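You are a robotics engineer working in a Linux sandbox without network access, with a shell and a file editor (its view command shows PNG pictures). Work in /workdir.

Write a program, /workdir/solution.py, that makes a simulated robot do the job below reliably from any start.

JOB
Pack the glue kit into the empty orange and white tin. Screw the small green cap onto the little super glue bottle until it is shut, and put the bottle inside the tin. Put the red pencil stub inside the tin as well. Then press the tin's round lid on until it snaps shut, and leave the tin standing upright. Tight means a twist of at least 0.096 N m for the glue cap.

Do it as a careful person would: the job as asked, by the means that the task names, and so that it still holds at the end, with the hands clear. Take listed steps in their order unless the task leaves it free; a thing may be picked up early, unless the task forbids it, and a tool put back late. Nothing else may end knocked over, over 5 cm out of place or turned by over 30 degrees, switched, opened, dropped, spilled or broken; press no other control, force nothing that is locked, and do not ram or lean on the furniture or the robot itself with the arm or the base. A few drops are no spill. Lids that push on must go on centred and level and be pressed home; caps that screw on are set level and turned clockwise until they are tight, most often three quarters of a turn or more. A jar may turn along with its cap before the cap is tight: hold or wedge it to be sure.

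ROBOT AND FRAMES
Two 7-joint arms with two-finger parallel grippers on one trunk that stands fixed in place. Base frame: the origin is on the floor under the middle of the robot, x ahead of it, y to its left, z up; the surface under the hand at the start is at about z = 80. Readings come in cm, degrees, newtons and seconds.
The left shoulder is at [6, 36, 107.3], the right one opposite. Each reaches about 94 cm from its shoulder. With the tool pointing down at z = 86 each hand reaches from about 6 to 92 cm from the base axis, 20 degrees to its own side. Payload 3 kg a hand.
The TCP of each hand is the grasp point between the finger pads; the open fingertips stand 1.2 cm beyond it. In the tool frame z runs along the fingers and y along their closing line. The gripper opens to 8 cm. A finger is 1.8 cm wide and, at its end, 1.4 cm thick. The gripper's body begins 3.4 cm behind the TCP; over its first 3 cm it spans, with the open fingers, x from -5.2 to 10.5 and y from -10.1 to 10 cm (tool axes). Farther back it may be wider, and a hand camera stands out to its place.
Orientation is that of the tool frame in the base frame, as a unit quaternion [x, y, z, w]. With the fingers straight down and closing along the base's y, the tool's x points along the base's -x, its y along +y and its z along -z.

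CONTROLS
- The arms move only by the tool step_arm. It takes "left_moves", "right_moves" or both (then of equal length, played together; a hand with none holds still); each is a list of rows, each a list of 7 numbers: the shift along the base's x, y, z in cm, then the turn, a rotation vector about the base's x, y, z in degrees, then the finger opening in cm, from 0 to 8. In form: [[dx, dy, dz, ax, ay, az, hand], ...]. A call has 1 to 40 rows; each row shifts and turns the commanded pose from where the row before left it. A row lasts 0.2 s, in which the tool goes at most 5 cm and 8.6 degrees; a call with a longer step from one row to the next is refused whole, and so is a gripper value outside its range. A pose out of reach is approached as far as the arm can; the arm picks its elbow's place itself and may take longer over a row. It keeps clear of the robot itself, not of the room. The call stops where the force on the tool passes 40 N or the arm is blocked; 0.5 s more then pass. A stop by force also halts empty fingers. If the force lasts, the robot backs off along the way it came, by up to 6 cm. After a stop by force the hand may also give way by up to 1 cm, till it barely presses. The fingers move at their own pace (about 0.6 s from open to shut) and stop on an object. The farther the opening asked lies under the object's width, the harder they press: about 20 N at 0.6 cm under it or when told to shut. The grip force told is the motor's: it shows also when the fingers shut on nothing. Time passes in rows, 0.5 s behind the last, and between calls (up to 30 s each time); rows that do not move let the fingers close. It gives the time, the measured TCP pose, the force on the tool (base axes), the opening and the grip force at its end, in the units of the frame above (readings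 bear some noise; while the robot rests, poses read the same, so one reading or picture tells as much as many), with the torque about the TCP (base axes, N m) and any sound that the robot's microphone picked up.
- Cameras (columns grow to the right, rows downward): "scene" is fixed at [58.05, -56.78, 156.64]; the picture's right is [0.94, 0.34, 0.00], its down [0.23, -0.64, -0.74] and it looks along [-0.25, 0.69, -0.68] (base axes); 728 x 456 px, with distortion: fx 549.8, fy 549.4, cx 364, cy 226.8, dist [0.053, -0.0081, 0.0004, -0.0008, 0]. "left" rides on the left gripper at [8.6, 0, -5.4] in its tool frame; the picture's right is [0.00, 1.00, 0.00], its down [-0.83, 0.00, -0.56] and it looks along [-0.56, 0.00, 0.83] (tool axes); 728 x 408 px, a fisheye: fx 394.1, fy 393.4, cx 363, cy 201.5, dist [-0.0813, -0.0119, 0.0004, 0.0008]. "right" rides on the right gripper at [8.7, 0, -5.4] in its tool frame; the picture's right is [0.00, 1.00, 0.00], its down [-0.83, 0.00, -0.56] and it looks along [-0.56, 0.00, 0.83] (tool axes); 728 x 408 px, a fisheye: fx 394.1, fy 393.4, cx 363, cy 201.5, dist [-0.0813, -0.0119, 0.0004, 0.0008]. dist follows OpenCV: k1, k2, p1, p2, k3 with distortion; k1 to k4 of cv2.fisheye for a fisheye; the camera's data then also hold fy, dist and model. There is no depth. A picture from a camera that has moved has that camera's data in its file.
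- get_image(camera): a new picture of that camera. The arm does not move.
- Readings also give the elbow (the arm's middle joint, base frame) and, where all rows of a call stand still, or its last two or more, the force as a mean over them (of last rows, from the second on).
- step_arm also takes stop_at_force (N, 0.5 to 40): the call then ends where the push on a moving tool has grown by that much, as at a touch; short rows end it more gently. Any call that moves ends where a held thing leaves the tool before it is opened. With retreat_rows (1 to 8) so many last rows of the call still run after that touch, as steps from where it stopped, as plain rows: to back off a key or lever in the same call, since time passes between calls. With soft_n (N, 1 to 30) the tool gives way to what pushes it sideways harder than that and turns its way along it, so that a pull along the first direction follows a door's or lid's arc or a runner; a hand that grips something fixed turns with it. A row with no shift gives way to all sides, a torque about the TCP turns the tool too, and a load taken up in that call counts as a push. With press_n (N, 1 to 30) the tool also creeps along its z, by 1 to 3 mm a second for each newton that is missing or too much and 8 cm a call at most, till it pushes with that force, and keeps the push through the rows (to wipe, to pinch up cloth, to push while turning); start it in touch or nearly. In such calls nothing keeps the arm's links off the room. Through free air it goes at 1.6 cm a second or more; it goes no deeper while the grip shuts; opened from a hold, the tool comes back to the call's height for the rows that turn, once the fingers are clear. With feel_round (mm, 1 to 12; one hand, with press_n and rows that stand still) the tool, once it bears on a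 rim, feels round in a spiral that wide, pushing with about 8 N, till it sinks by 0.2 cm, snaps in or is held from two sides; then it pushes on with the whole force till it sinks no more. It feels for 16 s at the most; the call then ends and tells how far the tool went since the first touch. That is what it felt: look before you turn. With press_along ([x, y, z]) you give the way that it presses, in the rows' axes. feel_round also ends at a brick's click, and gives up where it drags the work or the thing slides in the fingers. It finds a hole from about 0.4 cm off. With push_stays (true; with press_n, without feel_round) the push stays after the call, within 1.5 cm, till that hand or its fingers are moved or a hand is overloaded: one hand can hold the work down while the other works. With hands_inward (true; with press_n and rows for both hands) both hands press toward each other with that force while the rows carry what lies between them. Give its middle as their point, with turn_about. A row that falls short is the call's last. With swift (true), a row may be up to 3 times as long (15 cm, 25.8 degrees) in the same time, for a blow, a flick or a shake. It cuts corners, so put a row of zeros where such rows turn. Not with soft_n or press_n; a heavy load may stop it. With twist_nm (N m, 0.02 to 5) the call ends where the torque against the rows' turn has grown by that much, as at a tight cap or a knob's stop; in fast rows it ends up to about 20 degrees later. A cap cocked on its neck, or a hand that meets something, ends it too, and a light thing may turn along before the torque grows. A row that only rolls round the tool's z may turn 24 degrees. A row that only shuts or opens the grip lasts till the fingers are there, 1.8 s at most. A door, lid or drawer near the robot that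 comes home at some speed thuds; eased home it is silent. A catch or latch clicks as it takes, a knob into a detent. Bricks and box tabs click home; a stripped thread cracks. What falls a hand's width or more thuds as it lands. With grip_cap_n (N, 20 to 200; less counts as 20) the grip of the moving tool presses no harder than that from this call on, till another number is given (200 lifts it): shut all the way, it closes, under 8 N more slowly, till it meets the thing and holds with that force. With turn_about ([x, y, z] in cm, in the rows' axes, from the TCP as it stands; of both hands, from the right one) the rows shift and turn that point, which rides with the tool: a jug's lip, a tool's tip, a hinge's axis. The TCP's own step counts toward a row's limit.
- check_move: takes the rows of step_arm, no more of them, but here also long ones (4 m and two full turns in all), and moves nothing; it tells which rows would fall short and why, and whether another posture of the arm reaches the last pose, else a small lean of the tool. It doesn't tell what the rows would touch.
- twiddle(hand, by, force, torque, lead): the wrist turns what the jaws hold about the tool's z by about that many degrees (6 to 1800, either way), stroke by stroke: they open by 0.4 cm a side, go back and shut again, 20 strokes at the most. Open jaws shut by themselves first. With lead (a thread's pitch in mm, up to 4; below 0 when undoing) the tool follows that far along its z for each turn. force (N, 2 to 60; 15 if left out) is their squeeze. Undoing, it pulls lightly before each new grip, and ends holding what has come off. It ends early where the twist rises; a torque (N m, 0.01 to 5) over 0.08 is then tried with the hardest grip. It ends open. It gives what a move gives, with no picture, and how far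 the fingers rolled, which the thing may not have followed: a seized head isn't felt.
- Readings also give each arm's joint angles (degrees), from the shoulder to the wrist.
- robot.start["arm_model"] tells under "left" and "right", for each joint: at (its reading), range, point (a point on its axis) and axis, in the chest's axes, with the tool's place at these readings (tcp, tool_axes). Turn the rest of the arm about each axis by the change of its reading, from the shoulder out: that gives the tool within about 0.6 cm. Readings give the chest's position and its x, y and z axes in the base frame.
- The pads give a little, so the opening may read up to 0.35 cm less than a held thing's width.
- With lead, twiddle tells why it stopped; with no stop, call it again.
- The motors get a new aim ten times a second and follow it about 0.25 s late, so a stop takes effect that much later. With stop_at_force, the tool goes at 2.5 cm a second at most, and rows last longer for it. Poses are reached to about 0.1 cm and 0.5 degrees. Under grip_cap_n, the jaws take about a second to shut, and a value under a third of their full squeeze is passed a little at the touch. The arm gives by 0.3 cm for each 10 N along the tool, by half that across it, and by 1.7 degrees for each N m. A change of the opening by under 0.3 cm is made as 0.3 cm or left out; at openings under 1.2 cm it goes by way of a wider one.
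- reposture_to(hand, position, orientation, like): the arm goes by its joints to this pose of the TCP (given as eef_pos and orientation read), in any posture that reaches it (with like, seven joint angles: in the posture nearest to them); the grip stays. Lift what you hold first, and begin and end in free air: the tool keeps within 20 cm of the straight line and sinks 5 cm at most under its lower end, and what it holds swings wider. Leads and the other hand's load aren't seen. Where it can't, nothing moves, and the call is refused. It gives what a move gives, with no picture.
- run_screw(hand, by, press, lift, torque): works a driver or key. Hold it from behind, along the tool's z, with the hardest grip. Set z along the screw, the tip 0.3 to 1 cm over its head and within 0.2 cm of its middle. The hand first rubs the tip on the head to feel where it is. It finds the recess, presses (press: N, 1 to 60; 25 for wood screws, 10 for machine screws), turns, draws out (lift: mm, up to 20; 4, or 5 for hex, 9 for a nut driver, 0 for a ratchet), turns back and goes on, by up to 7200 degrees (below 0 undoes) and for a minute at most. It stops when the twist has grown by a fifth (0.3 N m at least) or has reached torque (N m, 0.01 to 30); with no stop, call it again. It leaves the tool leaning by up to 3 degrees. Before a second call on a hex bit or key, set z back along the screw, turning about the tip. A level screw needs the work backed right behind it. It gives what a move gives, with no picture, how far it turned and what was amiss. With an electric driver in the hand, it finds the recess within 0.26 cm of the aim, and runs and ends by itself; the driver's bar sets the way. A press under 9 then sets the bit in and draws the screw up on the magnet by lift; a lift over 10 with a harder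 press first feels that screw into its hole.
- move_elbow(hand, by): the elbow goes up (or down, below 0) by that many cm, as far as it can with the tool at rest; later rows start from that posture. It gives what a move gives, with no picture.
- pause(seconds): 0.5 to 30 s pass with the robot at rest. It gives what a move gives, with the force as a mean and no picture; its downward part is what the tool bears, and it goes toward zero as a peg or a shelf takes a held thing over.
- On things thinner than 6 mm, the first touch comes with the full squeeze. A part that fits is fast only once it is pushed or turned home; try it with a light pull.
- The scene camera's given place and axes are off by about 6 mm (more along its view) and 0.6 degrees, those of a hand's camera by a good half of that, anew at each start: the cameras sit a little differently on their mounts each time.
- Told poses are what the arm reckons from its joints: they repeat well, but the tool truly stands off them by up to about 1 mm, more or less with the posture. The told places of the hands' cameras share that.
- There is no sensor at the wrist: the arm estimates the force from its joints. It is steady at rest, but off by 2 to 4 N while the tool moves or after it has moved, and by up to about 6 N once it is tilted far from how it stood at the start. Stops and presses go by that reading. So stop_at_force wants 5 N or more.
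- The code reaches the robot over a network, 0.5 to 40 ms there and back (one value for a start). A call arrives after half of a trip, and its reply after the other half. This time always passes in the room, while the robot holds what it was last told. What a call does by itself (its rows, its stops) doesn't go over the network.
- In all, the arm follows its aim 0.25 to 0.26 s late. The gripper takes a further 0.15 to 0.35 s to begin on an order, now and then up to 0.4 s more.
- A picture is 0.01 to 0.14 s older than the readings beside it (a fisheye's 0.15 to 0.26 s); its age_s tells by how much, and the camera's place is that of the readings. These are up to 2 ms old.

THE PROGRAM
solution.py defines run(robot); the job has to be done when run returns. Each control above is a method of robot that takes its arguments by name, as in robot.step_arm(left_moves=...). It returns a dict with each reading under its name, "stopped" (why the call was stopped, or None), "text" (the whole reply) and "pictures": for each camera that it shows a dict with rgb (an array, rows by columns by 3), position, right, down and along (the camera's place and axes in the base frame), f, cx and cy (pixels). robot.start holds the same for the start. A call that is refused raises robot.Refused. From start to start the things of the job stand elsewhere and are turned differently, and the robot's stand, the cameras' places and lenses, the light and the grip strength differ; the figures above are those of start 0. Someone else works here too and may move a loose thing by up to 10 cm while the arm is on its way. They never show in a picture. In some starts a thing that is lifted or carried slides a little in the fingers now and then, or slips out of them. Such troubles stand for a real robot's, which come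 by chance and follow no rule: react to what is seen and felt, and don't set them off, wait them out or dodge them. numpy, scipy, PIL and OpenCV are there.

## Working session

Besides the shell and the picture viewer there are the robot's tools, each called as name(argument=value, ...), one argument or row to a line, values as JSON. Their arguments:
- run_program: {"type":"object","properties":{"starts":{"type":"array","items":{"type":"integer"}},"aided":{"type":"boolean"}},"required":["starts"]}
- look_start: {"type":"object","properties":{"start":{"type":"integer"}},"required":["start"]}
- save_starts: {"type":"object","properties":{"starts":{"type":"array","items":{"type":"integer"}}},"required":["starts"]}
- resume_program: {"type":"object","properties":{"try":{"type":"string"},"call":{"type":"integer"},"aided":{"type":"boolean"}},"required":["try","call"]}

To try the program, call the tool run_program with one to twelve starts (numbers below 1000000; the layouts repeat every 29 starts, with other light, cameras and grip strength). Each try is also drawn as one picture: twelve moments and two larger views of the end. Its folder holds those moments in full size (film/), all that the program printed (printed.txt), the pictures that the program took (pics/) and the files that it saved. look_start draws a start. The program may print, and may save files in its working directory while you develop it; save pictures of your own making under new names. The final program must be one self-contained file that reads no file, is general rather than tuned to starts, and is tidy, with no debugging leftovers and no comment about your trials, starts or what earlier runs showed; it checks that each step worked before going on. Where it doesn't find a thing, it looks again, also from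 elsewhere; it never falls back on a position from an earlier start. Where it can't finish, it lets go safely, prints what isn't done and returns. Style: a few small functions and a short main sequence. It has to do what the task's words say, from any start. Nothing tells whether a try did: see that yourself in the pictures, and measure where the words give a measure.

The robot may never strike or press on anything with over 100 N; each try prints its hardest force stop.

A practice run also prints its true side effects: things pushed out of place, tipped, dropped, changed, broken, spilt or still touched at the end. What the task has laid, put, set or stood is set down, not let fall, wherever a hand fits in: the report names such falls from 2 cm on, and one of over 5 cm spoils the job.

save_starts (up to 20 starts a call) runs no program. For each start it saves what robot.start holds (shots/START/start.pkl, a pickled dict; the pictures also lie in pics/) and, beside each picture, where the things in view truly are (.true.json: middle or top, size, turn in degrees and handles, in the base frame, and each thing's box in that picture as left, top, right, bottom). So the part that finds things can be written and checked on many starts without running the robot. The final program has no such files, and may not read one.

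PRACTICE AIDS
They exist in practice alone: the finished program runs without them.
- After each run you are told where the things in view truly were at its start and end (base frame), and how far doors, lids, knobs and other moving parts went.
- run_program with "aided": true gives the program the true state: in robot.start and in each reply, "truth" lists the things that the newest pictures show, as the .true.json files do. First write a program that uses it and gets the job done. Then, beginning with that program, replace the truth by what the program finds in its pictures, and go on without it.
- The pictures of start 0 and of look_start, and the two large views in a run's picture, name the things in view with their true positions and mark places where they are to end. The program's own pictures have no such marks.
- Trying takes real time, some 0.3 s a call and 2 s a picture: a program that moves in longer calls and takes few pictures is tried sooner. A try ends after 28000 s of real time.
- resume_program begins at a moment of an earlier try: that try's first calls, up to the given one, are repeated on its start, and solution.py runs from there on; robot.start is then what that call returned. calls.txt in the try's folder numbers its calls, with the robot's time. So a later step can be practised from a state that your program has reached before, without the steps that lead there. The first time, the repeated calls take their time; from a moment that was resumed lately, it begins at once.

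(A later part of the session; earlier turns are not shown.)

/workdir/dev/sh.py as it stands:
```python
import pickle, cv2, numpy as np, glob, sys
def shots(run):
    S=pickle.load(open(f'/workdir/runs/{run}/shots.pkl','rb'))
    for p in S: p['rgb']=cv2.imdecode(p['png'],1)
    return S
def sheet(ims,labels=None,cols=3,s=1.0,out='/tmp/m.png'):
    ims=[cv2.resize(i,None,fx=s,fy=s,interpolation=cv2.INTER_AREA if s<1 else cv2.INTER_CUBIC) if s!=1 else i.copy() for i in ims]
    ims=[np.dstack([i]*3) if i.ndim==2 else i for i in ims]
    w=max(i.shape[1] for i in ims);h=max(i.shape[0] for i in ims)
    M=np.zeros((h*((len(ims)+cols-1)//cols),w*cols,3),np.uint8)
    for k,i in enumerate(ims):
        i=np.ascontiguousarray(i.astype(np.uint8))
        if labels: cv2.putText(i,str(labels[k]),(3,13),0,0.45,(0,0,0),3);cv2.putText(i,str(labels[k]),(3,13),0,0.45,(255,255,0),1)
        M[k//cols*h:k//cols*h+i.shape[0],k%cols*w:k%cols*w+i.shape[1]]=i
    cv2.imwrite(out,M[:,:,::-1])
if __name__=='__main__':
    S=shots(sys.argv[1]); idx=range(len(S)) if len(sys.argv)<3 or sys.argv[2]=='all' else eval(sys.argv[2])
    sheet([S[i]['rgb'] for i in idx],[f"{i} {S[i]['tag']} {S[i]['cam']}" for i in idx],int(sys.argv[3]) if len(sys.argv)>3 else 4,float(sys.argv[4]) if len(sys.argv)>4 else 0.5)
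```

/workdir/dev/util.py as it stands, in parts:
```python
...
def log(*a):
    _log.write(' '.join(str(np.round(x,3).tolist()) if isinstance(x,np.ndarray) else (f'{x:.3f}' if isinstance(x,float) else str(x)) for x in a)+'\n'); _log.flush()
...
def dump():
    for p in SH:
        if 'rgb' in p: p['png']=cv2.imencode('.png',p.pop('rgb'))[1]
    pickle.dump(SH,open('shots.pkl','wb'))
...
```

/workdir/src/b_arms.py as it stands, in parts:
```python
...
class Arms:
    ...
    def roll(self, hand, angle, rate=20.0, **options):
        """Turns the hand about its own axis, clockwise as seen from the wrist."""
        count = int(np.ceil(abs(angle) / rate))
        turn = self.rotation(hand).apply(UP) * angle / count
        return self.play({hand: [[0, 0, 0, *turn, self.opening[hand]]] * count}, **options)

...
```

```bash
cd /workdir; for k in 5 6 7 8 9 10 11 12 13 14; do echo == $k; grep -E "MOVED|TROUBLE|ERROR|NO ROOM|clearance|peck|cap grip |cap carried|bottle over tin|pencil over|^pressed|laid|^rel|lid near|lid up" runs/022_start$k/log.txt | cut -c1-150 | sed 's/\.000//g; s/heard: //g'; done
```

```text
== 5
cap clearance 4
cap grip 1.560 35.200
26.700 cap carried cap in hand [0.03, -0.0, 1.33] tilt 1 w 1.560 z [88.7, 91.6] 
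peck 0 [44.15, 16.58, 88.34] 85.500
rel 335 320
rel 330 310 
released 0.219
77.800 bottle over tin bottle in hand [0.03, 0.11, 4.13] tilt 1 w 1.570 z [93.9, 101.8] 
100.300 pencil over tin pencil in hand [0.03, -0.15, 1.04] tilt 0 w 0.660 z [96.5, 97.3] 
137.300 lid up w 7.850 7.830 gap 20.831 [0.7, 11.2, -1.5] [0.9, -11.9, 0.8] rel [0.01, -0.055, -1.085] 0 
142.500 lid near w 7.880 7.850 gap 20.920 [-0.6, 9.7, 0.6] [0.7, -9.0, 1.3] rel [0.11, -0.01, -1.05] 0 
150.900 laid lid [59.4, 1.4, 92.1] yaw -90 tilt 0 [91.9, 92.2]
pressed [59.48, 1.39, 93.33] snap
== 6
cap clearance 0.687
cap grip 1.570 38.600
32 cap carried cap in hand [0.05, 0.0, 1.38] tilt 0 w 1.570 z [88.9, 91.7] 
peck 0 [49.86, 25.3, 88.34] 85.500
rel 81 74
rel 85 48 
released -0.085
84.900 bottle over tin bottle in hand [-0.04, 0.01, 4.18] tilt 0 w 1.550 z [93.9, 101.7] 
101.400 MOVED pencil [42.0, -15.0, 80.4] [36.9, -18.1, 80.4] tcp [42.0, -14.94, 85.08]
104.800 MOVED pencil [36.9, -18.1, 80.4] [34.8, -19.4, 80.4] tcp [36.92, -18.06, 84.97]
112.100 pencil over tin pencil in hand [0.03, -0.04, 1.02] tilt 0 w 0.650 z [96.7, 97.5] 
151.300 lid up w 7.830 7.850 gap 20.841 [-1.7, 10.0, -0.3] [2.1, -9.9, -0.7] rel [-0.075, -0.01, -1.105] 1 
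157.400 lid near w 7.810 7.830 gap 20.830 [-3.1, 11.8, 0.7] [2.9, -11.8, 0.7] rel [0.055, 0.075, -1.115] 0 
166.100 laid lid [37.9, 2.4, 92.1] yaw -90 tilt 0 [91.9, 92.2]
pressed [38.04, 2.25, 93.35] snap
== 7
cap clearance 3.018
cap grip 1.600 20.600
42.900 cap carried cap in hand [0.05, -0.0, 1.46] tilt 0 w 1.600 z [88.8, 91.6] 
peck 0 [59.69, 15.25, 88.37] 85.500
rel 253 240
rel 224 210 
released -0.170
97.300 bottle over tin bottle in hand [0.06, -0.18, 4.0] tilt 1 w 1.560 z [94.0, 101.9] 
122.500 pencil over tin pencil in hand [-0.07, 0.04, 0.95] tilt 1 w 0.680 z [96.6, 97.4] 
149 TROUBLE a move ended early: stopped in row 4 (left hand): the force on the tool passed its limit at 40 N (the readings are from after the stop
== 8
cap clearance 4.152
cap grip 1.560 35.500
38.900 cap carried cap in hand [0.1, -0.06, 1.4] tilt 1 w 1.560 z [88.9, 91.8] 
peck 0 [49.13, 14.04, 88.3] 85.500
rel 142 128
rel 138 119 
released -0.106
88.400 bottle over tin bottle in hand [-0.11, -0.03, 4.12] tilt 0 w 1.560 z [93.9, 101.7] 
109.500 pencil over tin pencil in hand [-0.01, 0.01, 0.95] tilt 1 w 0.660 z [96.8, 97.6] 
150.100 lid up w 7.980 7.960 gap 22.860 [-0.2, -0.1, -0.6] [1.8, -0.3, -2.0] rel [-0.08, 0.23, -15.245] 0 
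150.100 TROUBLE lid lost  [53.07, -11.8, 95.42] 7.980 [53.09, -34.66, 95.47] 7.960
== 9
cap clearance 3.609
cap grip 1.550 38.700
40 cap carried cap in hand [0.01, -0.05, 1.33] tilt 1 w 1.550 z [88.8, 91.6] 
peck 0 [62.88, -2.51, 88.32] 85.500
rel 233 198
rel 193 147 
released -0.042
92.200 bottle over tin bottle in hand [-0.09, -0.07, 4.24] tilt 0 w 1.570 z [93.9, 101.7] 
111.200 pencil over tin pencil in hand [0.0, -0.01, 1.0] tilt 0 w 0.650 z [96.6, 97.4] 
150.900 lid up w 7.870 7.810 gap 20.903 [-2.5, 10.1, -2.2] [-1.4, -10.7, -1.6] rel [-0.025, -0.06, -1.11] 1 
156.400 lid near w 7.870 7.810 gap 20.990 [0.5, 10.5, 3.7] [-1.2, -10.3, -0.7] rel [-0.05, -0.035, -1.115] 0 
165.300 laid lid [48.0, 6.3, 92.1] yaw -90 tilt 0 [91.9, 92.2]
pressed [48.05, 6.16, 93.27] snap
== 10
cap clearance 1.221
cap grip 1.560 32.100
38.500 cap carried cap in hand [-0.02, -0.02, 1.42] tilt 1 w 1.560 z [88.8, 91.7] 
peck 0 [46.81, 21.29, 88.56] 85.800
peck 1 [46.89, 21.29, 88.35] 85.500
rel 102 76
rel 92 53 
released -0.007
93.200 bottle over tin bottle in hand [-0.03, 0.04, 4.29] tilt 1 w 1.560 z [93.8, 101.6] 
115 pencil over tin pencil in hand [0.02, 0.02, 0.98] tilt 0 w 0.650 z [96.6, 97.4] 
155.800 lid up w 7.830 7.870 gap 20.851 [-1.4, 10.2, -2.1] [-0.1, -9.4, -0.6] rel [-0.005, -0.015, -1.08] 1 
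161.400 lid near w 7.870 7.870 gap 20.920 [-1.3, 10.3, 0.9] [-0.5, -7.9, -0.3] rel [-0.06, 0.04, -1.165] 1 
170 laid lid [53.9, 5.4, 92.1] yaw -90 tilt 0 [91.9, 92.2]
pressed [53.95, 5.37, 93.33] snap
== 11
cap clearance 2.186
cap grip 1.550 44.700
39.500 cap carried cap in hand [-0.1, 0.06, 1.32] tilt 0 w 1.550 z [88.8, 91.6] 
peck 0 [41.45, 26.24, 88.29] 85.500
rel 51 42
rel 32 11 
released 0.078
94 bottle over tin bottle in hand [0.16, 0.03, 4.18] tilt 1 w 1.550 z [93.9, 101.7] 
115.400 pencil over tin pencil in hand [-0.05, 0.05, 0.98] tilt 0 w 0.650 z [96.6, 97.4] 
155.700 lid up w 7.850 7.850 gap 20.821 [0.1, 12.6, -1.0] [-0.4, -12.8, 0.6] rel [-0.08, 0.0, -1.11] 1 
162.200 lid near w 7.850 7.870 gap 20.810 [-1.0, 9.9, 1.2] [-1.1, -9.4, 0.6] rel [-0.09, 0.045, -1.11] 0 
171.100 laid lid [56.4, 12.9, 92.1] yaw -90 tilt 0 [91.9, 92.2]
pressed [56.48, 12.64, 93.37] snap
== 12
5.100 MOVED tin [48.6, -2.2, 85.8] [47.9, -2.0, 85.9] tcp [48.6, -2.21, 99.0]
5.900 MOVED tin [47.9, -2.0, 85.9] [42.8, -0.1, 85.8] tcp [47.88, -1.92, 99.07]
cap clearance 5.873
cap grip 1.540 40.700
45.700 cap carried cap in hand [0.06, -0.06, 1.46] tilt 1 w 1.540 z [88.8, 91.6] 
peck 0 [39.86, 7.02, 88.81] 85.800
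peck 1 [39.86, 7.14, 88.58] 85.500
rel 322 308
rel 311 293 
released -0
98.800 bottle over tin bottle in hand [-0.03, -0.04, 4.42] tilt 1 w 1.560 z [93.8, 101.6] 
120.700 pencil over tin pencil in hand [0.0, 0.02, 1.02] tilt 0 w 0.640 z [96.6, 97.4] 
158.700 lid up w 7.880 7.880 gap 21.051 [-0.8, 11.2, -1.0] [-0.7, -9.7, 1.1] rel [0.015, -0.025, -1.07] 0 
164 lid near w 7.900 7.900 gap 21.080 [-0.5, 9.3, 0.8] [1.1, -9.4, 1.3] rel [0.005, -0.02, -1.075] 0 
172.900 laid lid [55.4, -1.2, 92.1] yaw -90 tilt 0 [91.9, 92.2]
pressed [55.46, -1.16, 93.33] snap
== 13
cap clearance 3.499
cap grip 1.540 43.500
48.600 cap carried cap in hand [0.14, -0.14, 1.43] tilt 1 w 1.540 z [88.8, 91.7] 
peck 0 [52.31, 44.45, 88.6] 85.800
peck 1 [52.28, 44.45, 88.35] 85.500
rel 301 274
rel 270 250 
released -0.156
104.900 bottle over tin bottle in hand [-0.18, 0.0, 4.1] tilt 1 w 1.540 z [94.0, 101.8] 
124.500 pencil over tin pencil in hand [-0.0, -0.13, 1.03] tilt 1 w 0.650 z [96.6, 97.5] 
165.300 lid up w 7.970 7.940 gap 21.900 [0.4, -0.3, -0.7] [0.1, 2.2, -1.5] rel [-0.14, 0.03, -15.285] 0 
165.300 TROUBLE lid lost  [43.21, -7.08, 95.45] 7.970 [43.07, -28.98, 95.52] 7.940
== 14
cap clearance 13.886
cap grip 1.560 22
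40.800 cap carried cap in hand [-0.03, -0.03, 1.39] tilt 0 w 1.570 z [88.8, 91.6] 
peck 0 [76.23, 32.28, 88.42] 85.500
rel 235 224
rel 212 199 
released 0.092
94.500 bottle over tin bottle in hand [-0.14, 0.03, 4.33] tilt 1 w 1.570 z [93.8, 101.7] 
113.600 pencil over tin pencil in hand [-0.01, -0.12, 0.91] tilt 0 w 0.680 z [96.6, 97.5] 
155.600 lid up w 7.970 8 gap 22.670 [-0.4, -1.6, 0.9] [-0.2, 0.3, -0.2] rel [-0.115, 0.105, -15.25] 0 
155.600 TROUBLE lid lost  [48.13, -6.77, 95.43] 7.970 [48.1, -29.44, 95.47] 8
```

```bash
cd /workdir && for k in 5 6 7 8 9 10 11 12 13 14; do echo -n "$k: "; grep -E "^twist" runs/022_start$k/log.txt | awk '{printf "(%s %s %s) ", $2,$3,$4}'; echo; done; for k in 7 8 13 14; do echo == $k; grep -E "^table|squeezed|TROUBLE|tin moved" runs/022_start$k/log.txt | cut -c1-330; done
```

```text
5: (0.290 -0.177 34.800) (0.410 -0.212 34.800) (0.361 -0.148 34.800) 
6: (-0.042 -0.262 38.700) (-0.071 -0.460 39.100) (0.170 -0.445 38.800) 
7: (-0.007 -0.156 20.400) (-0.141 0.000 21.400) (-0.099 -0.106 21.100) 
8: (0.177 -0.148 35.000) (0.184 -0.269 35.300) (0.163 -0.247 35.100) 
9: (-0.014 -0.014 39.300) (-0.042 -0.014 39.100) (0.071 -0.092 39.000) 
10: (0.106 0.007 31.800) (0.226 -0.078 32.600) (0.247 -0.198 32.500) 
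11: (0.255 -0.099 28.400) (0.219 -0.233 28.700) (0.141 -0.120 28.500) 
12: (0.049 -0.163 25.500) (0.028 -0.064 25.400) (0.120 -0.269 24.900) 
13: (-0.014 -0.177 26.900) (-0.078 -0.233 27.800) (0.127 -0.297 26.800) 
14: (0.290 -0.078 22.000) (0.453 0.092 21.400) (0.099 -0.064 21.900) 
== 7
15.000 tin moved to [37.4 -6.7] tin [44.6, -16.5, 85.8] yaw 62.000 tilt 0 [80.0, 91.7]
149.000 TROUBLE a move ended early: stopped in row 4 (left hand): the force on the tool passed its limit at 40 N (the readings are from after the stop); the commanded pose is now the measured one  [48.28, -15.3, 92.94] 7.990 [48.2, -40.8, 92.35] 7.990
== 8
13.600 tin moved to [63.8  4.5] tin [63.8, 4.3, 85.8] yaw 1.000 tilt 0 [80.0, 91.7]
table [52.94, -11.41, 81.25]
table [53.01, -34.6, 81.23]
147.600 lid squeezed w 7.980 7.960 gap 22.840 [-0.3, 1.7, -0.7] [1.3, -0.3, -1.7] rel [-0.1, 0.3, -1.1] 0 
150.100 TROUBLE lid lost  [53.07, -11.8, 95.42] 7.980 [53.09, -34.66, 95.47] 7.960
== 13
18.300 tin moved to [45.8 10.7] tin [45.9, 10.8, 85.8] yaw -71.000 tilt 0 [80.0, 91.7]
table [43.07, -6.48, 81.15]
table [43.0, -29.68, 81.2]
162.800 lid squeezed w 7.970 7.940 gap 21.831 [-0.2, 0.3, 0.1] [-1.4, 0.8, 2.6] rel [-0.155, 0.035, -0.99] 0 
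165.300 TROUBLE lid lost  [43.21, -7.08, 95.45] 7.970 [43.07, -28.98, 95.52] 7.940
== 14
14.800 tin moved to [37.9  3.4] tin [38.0, 3.5, 85.8] yaw 164.000 tilt 0 [80.0, 91.7]
table [48.0, -6.42, 81.26]
table [48.08, -29.58, 81.24]
153.100 lid squeezed w 7.970 8.000 gap 22.650 [0.4, -0.9, 1.3] [-1.0, -0.3, 0.9] rel [-0.19, 0.115, -1.065] 0 
155.600 TROUBLE lid lost  [48.13, -6.77, 95.43] 7.970 [48.1, -29.44, 95.47] 8.000
```

```bash
cd /workdir && cat >> dev/sh.py <<'E'
RUNS=['015_start0','015_start1','015_start2','018_start3','018_start4']+[f'022_start{k}' for k in range(5,15)]
E
python3 - <<'E'
import sys; sys.path.insert(0,'dev')
from sh import *
ims=[];L=[]
for r in RUNS:
    S=shots(r)
    ims+= [S[1]['rgb'],S[2]['rgb']]; L+=[r+' L',r+' R']
sheet(ims,L,5,0.52)
print({k:v for k,v in S[1].items() if k not in('rgb','png','truth')})
E
```

```text
{'position': array([ 43.98,  21.97, 125.09]), 'right': array([7.0e-04, 1.0e+00, 3.8e-03]), 'down': array([ 0.9776, -0.0015,  0.2106]), 'along': array([ 0.2106,  0.0036, -0.9776]), 'f': 394.1, 'cx': 363.0, 'cy': 201.5, 'fy': 393.4, 'dist': array([-0.0813, -0.0119,  0.0004,  0.0008]), 'model': 'fisheye', 'age_s': 0.212, 'tag': 'survey', 'seen': ['cap', 'bottle', 'tin', 'lid', 'pencil'], 'cam': 'left', 'tcp': array([ 49.97,  22.01, 116.99]), 'quat': [0.0, 0.982, 0.003, -0.191], 'width': 8.0}
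```

View /tmp/m.png

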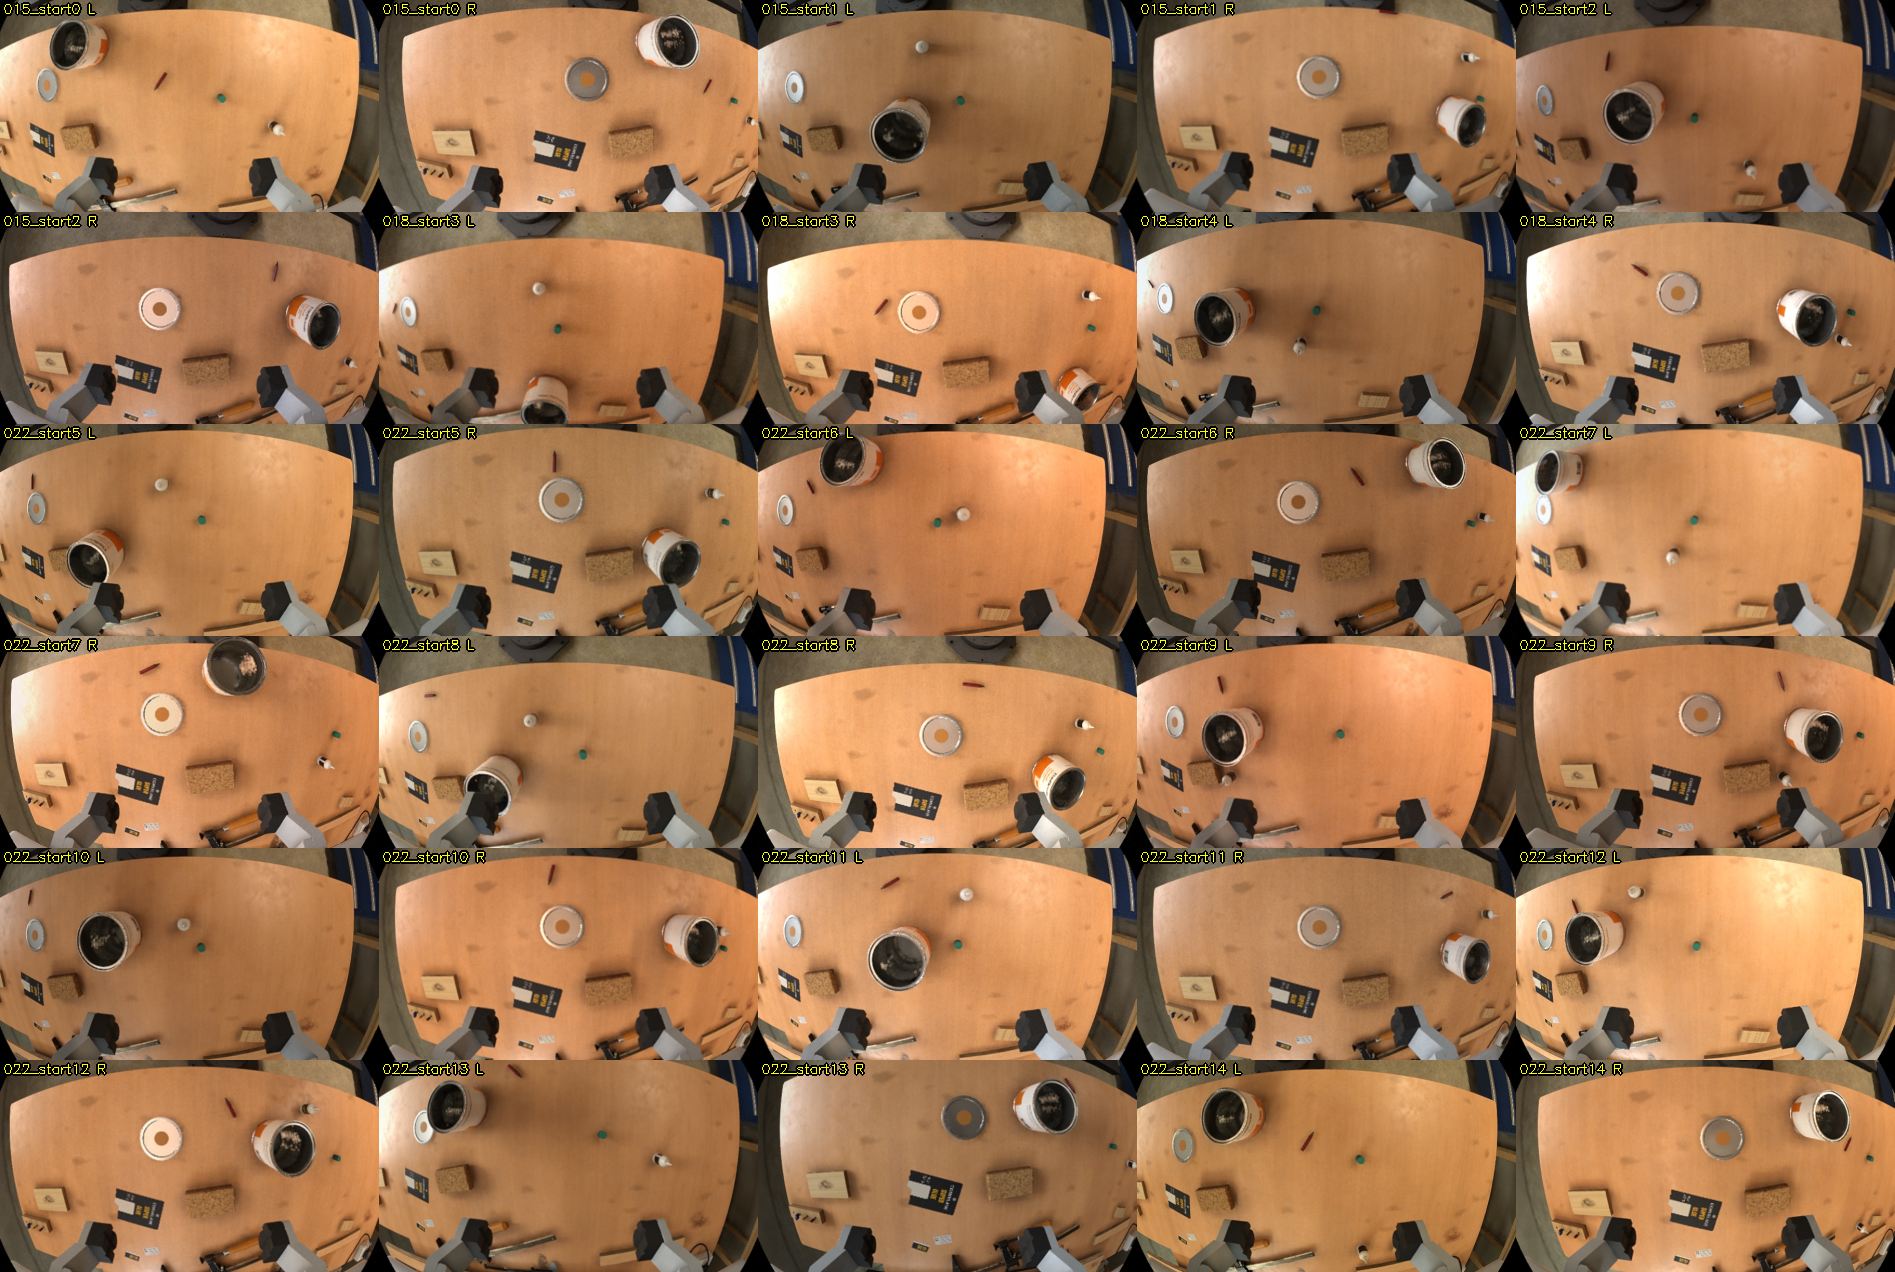

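```bash
cd /workdir && python3 - <<'E'
import sys; sys.path.insert(0,'dev')
from sh import *
S=shots('022_start12'); print([(i,p['tag'],p['cam'][0]) for i,p in enumerate(S)])
ims=[];L=[]
for r in ['022_start12','022_start13','022_start9']:
    S=shots(r)
    for tag,k in (('cap',0),('cap',-1),('cap gripped',0),('bottle',0),('bottle',1),('cap over',0),('cap on',-1)):
        p=[q for q in S if q['tag']==tag][k]
        y0=60 if (tag,k)==('cap',0) else 108
        ims.append(p['rgb'][y0:y0+300,293:433]); L.append(tag)
sheet(ims,L,7,1.9)
E
```

```text
[(0, 'survey', 's'), (1, 'survey', 'l'), (2, 'survey', 'r'), (3, 'tin', 'r'), (4, 'tin', 'r'), (5, 'tin', 'r'), (6, 'tin', 'r'), (7, 'cap', 'l'), (8, 'cap', 'l'), (9, 'cap', 'l'), (10, 'cap', 'l'), (11, 'cap', 'l'), (12, 'cap gripped', 'l'), (13, 'cap lifted', 'l'), (14, 'bottle', 'l'), (15, 'bottle', 'l'), (16, 'cap carried', 'l'), (17, 'cap over', 'l'), (18, 'cap on', 'l'), (19, 'cap hung', 'l'), (20, 'cap on', 'l'), (21, 'cap engaged', 'l'), (22, 'screwed', 'l'), (23, 'screwed', 'l'), (24, 'screwed', 'l'), (25, 'bottle lifted', 'l'), (26, 'V', 'l'), (27, 'V other', 'r'), (28, 'tight', 'l'), (29, 'bottle upright', 'l'), (30, 'tin', 'l'), (31, 'bottle over tin', 'l'), (32, 'inside', 'l'), (33, 'inside', 'l'), (34, 'pencil', 'r'), (35, 'pencil', 'r'), (36, 'pencil lifted', 'r'), (37, 'tin', 'r'), (38, 'pencil over tin', 'r'), (39, 'inside', 'r'), (40, 'inside', 'r'), (41, 'lid', 'r'), (42, 'lid', 'r'), (43, 'lid', 'r'), (44, 'lid between', 'l'), (45, 'lid between', 'r'), (46, 'lid up', 'l'), (47, 'lid up', 'r'), (48, 'lid over', 'l'), (49, 'lid over', 'r'), (50, 'lid near', 'l'), (51, 'lid near', 'r'), (52, 'lid laid', 'r'), (53, 'shut', 'r')]
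```

View /tmp/m.png

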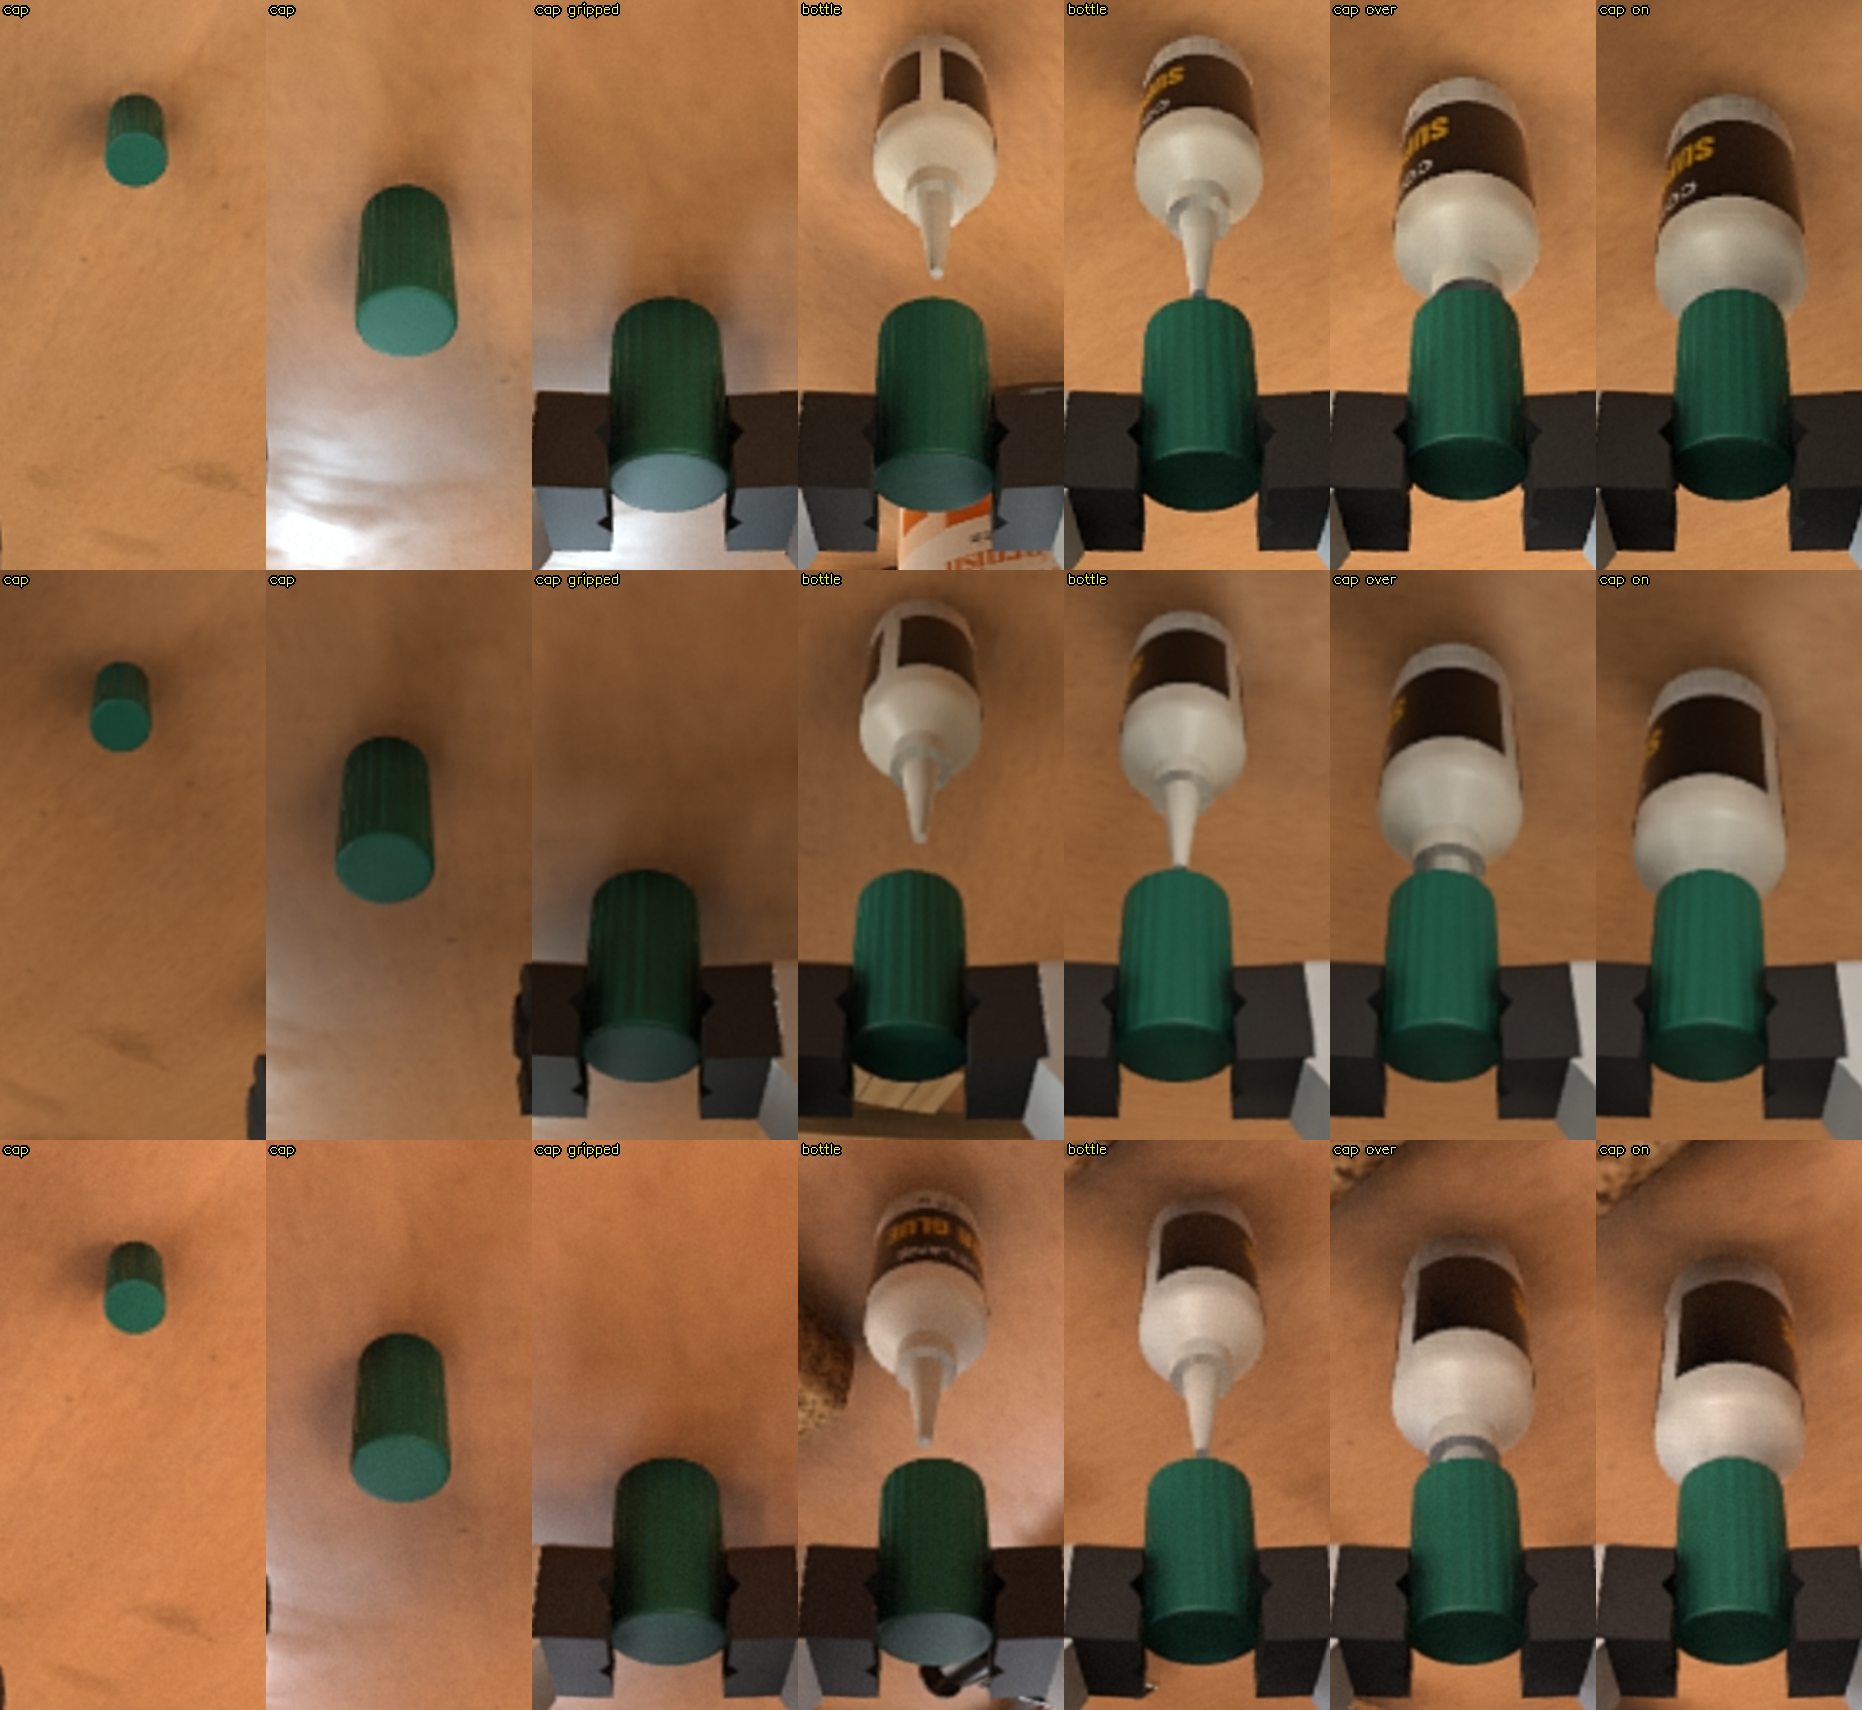

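```bash
cd /workdir && cat > src/c_view.py <<'E'

# ---------------------------------------------------------------- pictures and outlines

def turned(profile, sides=72):
    """The corners of a solid of revolution, from its (radius, height) pairs."""
    angles = np.linspace(0, 2 * np.pi, sides, endpoint=False)
    return np.array([[r * np.cos(a), r * np.sin(a), z] for r, z in profile for a in angles])


def sample(image, pixels):
    """The image's values at these pixels; NaN outside it."""
    flat = np.nan_to_num(pixels, nan=-9).reshape(-1, pixels.shape[-2], 2).astype(np.float32)
    values = cv2.remap(image, flat, None, cv2.INTER_LINEAR, borderValue=(np.nan,) * 4)
    return values.reshape(pixels.shape[:-1] + image.shape[2:])


class View:
    """A hand camera's picture. `mount` is the shift and turn that put its told pose right."""

    def __init__(self, picture, mount):
        self.picture, self.mount = picture, mount
        self.axes = np.array([picture["right"], picture["down"], picture["along"]])
        self.rgb = picture["rgb"].astype(np.float32)
        red, green, blue = np.log(cv2.GaussianBlur(self.rgb, (0, 0), 0.8) + 8).transpose(2, 0, 1)
        warmth, hue, light = red - blue, red + blue - 2 * green, (red + green + blue) / 3
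        wood = warmth > 0.5 * np.percentile(warmth, 90)
        self.hue = hue - np.median(hue[wood])
        self.grey = np.clip(1 - warmth / np.median(warmth[wood]), -1, 1)
        self.light = light - np.median(light[wood])

    def pose(self, mount=None):
        mount = self.mount if mount is None else mount
        return (self.picture["position"] + mount[:3] @ self.axes,
                Rotation.from_rotvec(mount[3:], degrees=True).as_matrix() @ self.axes)

    def project(self, points, mount=None):
        position, axes = self.pose(mount)
        seen, lens = (points - position) @ axes.T, self.picture
        off_axis = np.hypot(seen[..., 0], seen[..., 1]) + 1e-9
        angle = np.minimum(np.arctan2(off_axis, seen[..., 2]), 1.5)
        bent = angle * np.polyval([*lens["dist"][::-1], 1], angle ** 2) / off_axis
        return seen[..., :2] * bent[..., None] * [lens["f"], lens["fy"]] + [lens["cx"], lens["cy"]]

    def outline(self, solid, count=120):
        """Points along a convex solid's outline, their pixels, and the outward normals there."""
        position, axes = self.pose()
        rays = (solid - position) / np.linalg.norm(solid - position, axis=1)[:, None]
        ahead = rays.mean(0)
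        across = np.cross(axes[1], ahead)
        flat = np.c_[rays @ across, rays @ np.cross(ahead, across)] / (rays @ ahead)[:, None]
        loop = cv2.convexHull(flat.astype(np.float32) * 1000, returnPoints=False).ravel()
        loop = np.r_[loop, loop[0]]
        way = np.r_[0, np.cumsum(np.linalg.norm(np.diff(rays[loop], axis=0), axis=1))]
        steps = np.linspace(0, way[-1], count, endpoint=False)
        points = np.stack([np.interp(steps, way, solid[loop, k]) for k in range(3)], 1)
        pixels = self.project(points)
        normals = (np.roll(pixels, -1, 0) - np.roll(pixels, 1, 0))[:, ::-1] * [1, -1]
        return points, pixels, normals / np.linalg.norm(normals, axis=1)[:, None]

    def edges(self, solid, reach):
        """Outline points, their normals, and the pixels of the sharpest edge within reach of each."""
        points, pixels, normals = self.outline(solid)
        offsets = np.arange(-reach - 1.5, reach + 1.6, 0.5)
        lines = pixels[:, None] + offsets[:, None] * normals[:, None]
        along = normals[:, None, ::-1] * [-1, 1]
        colours = sum(sample(self.rgb, lines + k * along) for k in (-1, 0, 1)) / 3
        steps = np.linalg.norm(colours[:, 4:] - colours[:, :-4], axis=2)
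        steps = np.where(np.isnan(steps).any(1)[:, None], 0, steps)
        best = np.argmax(steps[:, 1:-1], 1) + 1
        before, peak, after = (steps[np.arange(len(best)), best + k] for k in (-1, 0, 1))
        found = (peak > 14) & (peak >= before) & (peak >= after)
        shift = offsets[best + 2] + 0.25 * (after - before) / (2 * peak - before - after + 1e-6)
        return points[found], normals[found], (pixels + shift[:, None] * normals)[found]
E
cat > dev/v.py <<'E'
import sys; sys.path.insert(0,'/workdir/dev')
from sh import *
exec(open('/workdir/src/a_head.py').read()); exec(open('/workdir/src/c_view.py').read())
def tp(p,n): return np.array(p['truth'][n]['centre'])
def draw(v,solids,edges=(),s=3,pad=15):
    P=[v.outline(x)[1] for x in solids]; A=np.vstack(P); lo=np.maximum(A.min(0)-pad,0).astype(int); hi=(A.max(0)+pad).astype(int)
    im=cv2.resize(v.picture['rgb'][lo[1]:hi[1],lo[0]:hi[0]],None,fx=s,fy=s,interpolation=cv2.INTER_CUBIC)
    for q in A: cv2.circle(im,tuple(np.round(((q-lo+0.5)*s-0.5)*16).astype(int)),12,(0,80,255),-1,cv2.LINE_AA,4)
    for e in edges:
        for q in e: cv2.circle(im,tuple(np.round(((q-lo+0.5)*s-0.5)*16).astype(int)),12,(255,255,0),-1,cv2.LINE_AA,4)
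    return im
E
cat > dev/t1.py <<'E'
from v import *
# mount + cap size from truth-centred pictures
CAP=lambda r0,r1,h,b:turned([(r0,0),(r1,h-b),(r1-b,h)])
M={}
for r in RUNS[3:]:
    S=shots(r); P=[p for p in S if p['tag']=='cap']+[p for p in S if p['tag']=='cap gripped']
    m=np.zeros(6); V=[View(p,m) for p in P]; c=tp(P[0],'cap'); c[2]=80
    solid=CAP(.8,.8,2.8,.04); E=[]
    for v in V:
        g=np.stack(np.meshgrid(*[np.arange(-1.2,1.21,.04)]*2),-1).reshape(-1,2); g=np.c_[g,0*g[:,0]]
        pts,px,n=v.outline(solid+c,48); q=v.project(pts+g[:,None]); f=np.clip(-v.hue*2,0,1)
        sc=np.nanmean(sample(f,q-2*n)-sample(f,q+2*n),1); d=g[np.argmax(sc)]
        e=v.edges(solid+c+d,3); E.append((e[0]-c-d,e[1],e[2]))
    def res(x):
        R=[((v.project(e[0]*[x[8],x[8],x[9]]+[x[6],x[7],80],x[:6])-e[2])*e[1]).sum(1)/np.sqrt(len(e[0]))*3 for v,e in zip(V,E)]
        return np.r_[np.concatenate(R),x[:6]/0.35*0.3]
    for it in range(2):
        s=least_squares(res,np.r_[m,c[:2],1,1],loss='soft_l1',f_scale=0.15); m[:]=s.x[:6]; cc=np.r_[s.x[6:8],80]
        E=[v.edges(solid+cc,2.5) for v in V]; E=[(e[0]-cc,e[1],e[2]) for e in E]
    rr=[((v.project(e[0]*[s.x[8],s.x[8],s.x[9]]+cc)-e[2])*e[1]).sum(1) for v,e in zip(V,E)]
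    print(r,np.round(m,2),np.round(cc-c,2)[:2],np.round(s.x[8:]*[.8,2.8],3),[f'{np.median(abs(x)):.2f}' for x in rr])
    M[r]=m.copy()
pickle.dump(M,open('/tmp/ml.pkl','wb'))
sheet([draw(v,[solid+cc],[e[2]+0 for e in [E[i]]],s=4) for i,v in enumerate(V)],None,6)
E
cd dev && python3 t1.py
```

```text
018_start3 [-0.17  0.42  0.46 -0.66 -0.8  -0.01] [-0.03 -0.01] [0.782 2.721] ['0.30', '0.43', '0.23', '0.26', '1.45', '0.43']
018_start4 [-0.07 -0.02  0.35 -0.27 -0.17 -0.15] [ 0.05 -0.  ] [0.81  2.792] ['0.45', '0.20', '0.30', '0.82', '1.31', '0.52']
022_start5 [-0.52  0.06 -0.1  -0.06 -1.09 -0.02] [-0.07 -0.1 ] [0.803 2.785] ['0.16', '0.15', '0.18', '0.19', '1.55', '1.35']
022_start6 [-0.06  0.05  0.82 -0.69 -0.01 -0.39] [-0.01 -0.02] [0.804 2.692] ['0.63', '0.82', '0.34', '0.27', '0.53', '0.67']
022_start7 [ 0.2   0.09  0.39  0.2  -0.16  0.05] [0.02 0.07] [0.804 2.744] ['0.32', '0.34', '0.30', '0.46', '1.15', '0.69']
022_start8 [-0.1   0.44  0.5  -0.31  0.11  0.47] [0.03 0.06] [0.804 2.752] ['0.29', '0.18', '0.18', '0.49', '0.41', '0.31']
022_start9 [-0.04 -0.36 -0.09  0.8   0.08  0.06] [-0.02 -0.01] [0.803 2.792] ['0.35', '0.25', '0.23', '0.16', '1.07', '0.86']
022_start10 [-0.05 -0.15  0.37 -0.07 -0.13 -0.07] [ 0.04 -0.03] [0.815 2.741] ['0.15', '0.15', '0.28', '0.21', '1.95', '0.43']
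022_start11 [ 0.2  -0.04  0.55  0.57 -0.46  0.05] [ 0.04 -0.05] [0.805 2.773] ['0.44', '0.29', '0.24', '0.39', '1.74', '0.58']
022_start12 [ 0.11  0.01  0.24  0.47  0.23 -0.09] [-0.02  0.11] [0.805 2.769] ['0.39', '0.27', '0.45', '0.47', '1.27', '1.13']
022_start13 [ 0.32  0.43  0.79 -1.19 -0.15 -0.06] [-0.    0.01] [0.782 2.754] ['0.69', '0.17', '0.29', '0.36', '1.77', '0.59']
022_start14 [ 0.01  0.06 -0.1  -0.42 -0.53 -0.  ] [-0.08 -0.03] [0.814 2.753] ['0.63', '0.18', '0.27', '0.33', '1.15', '0.71']
```

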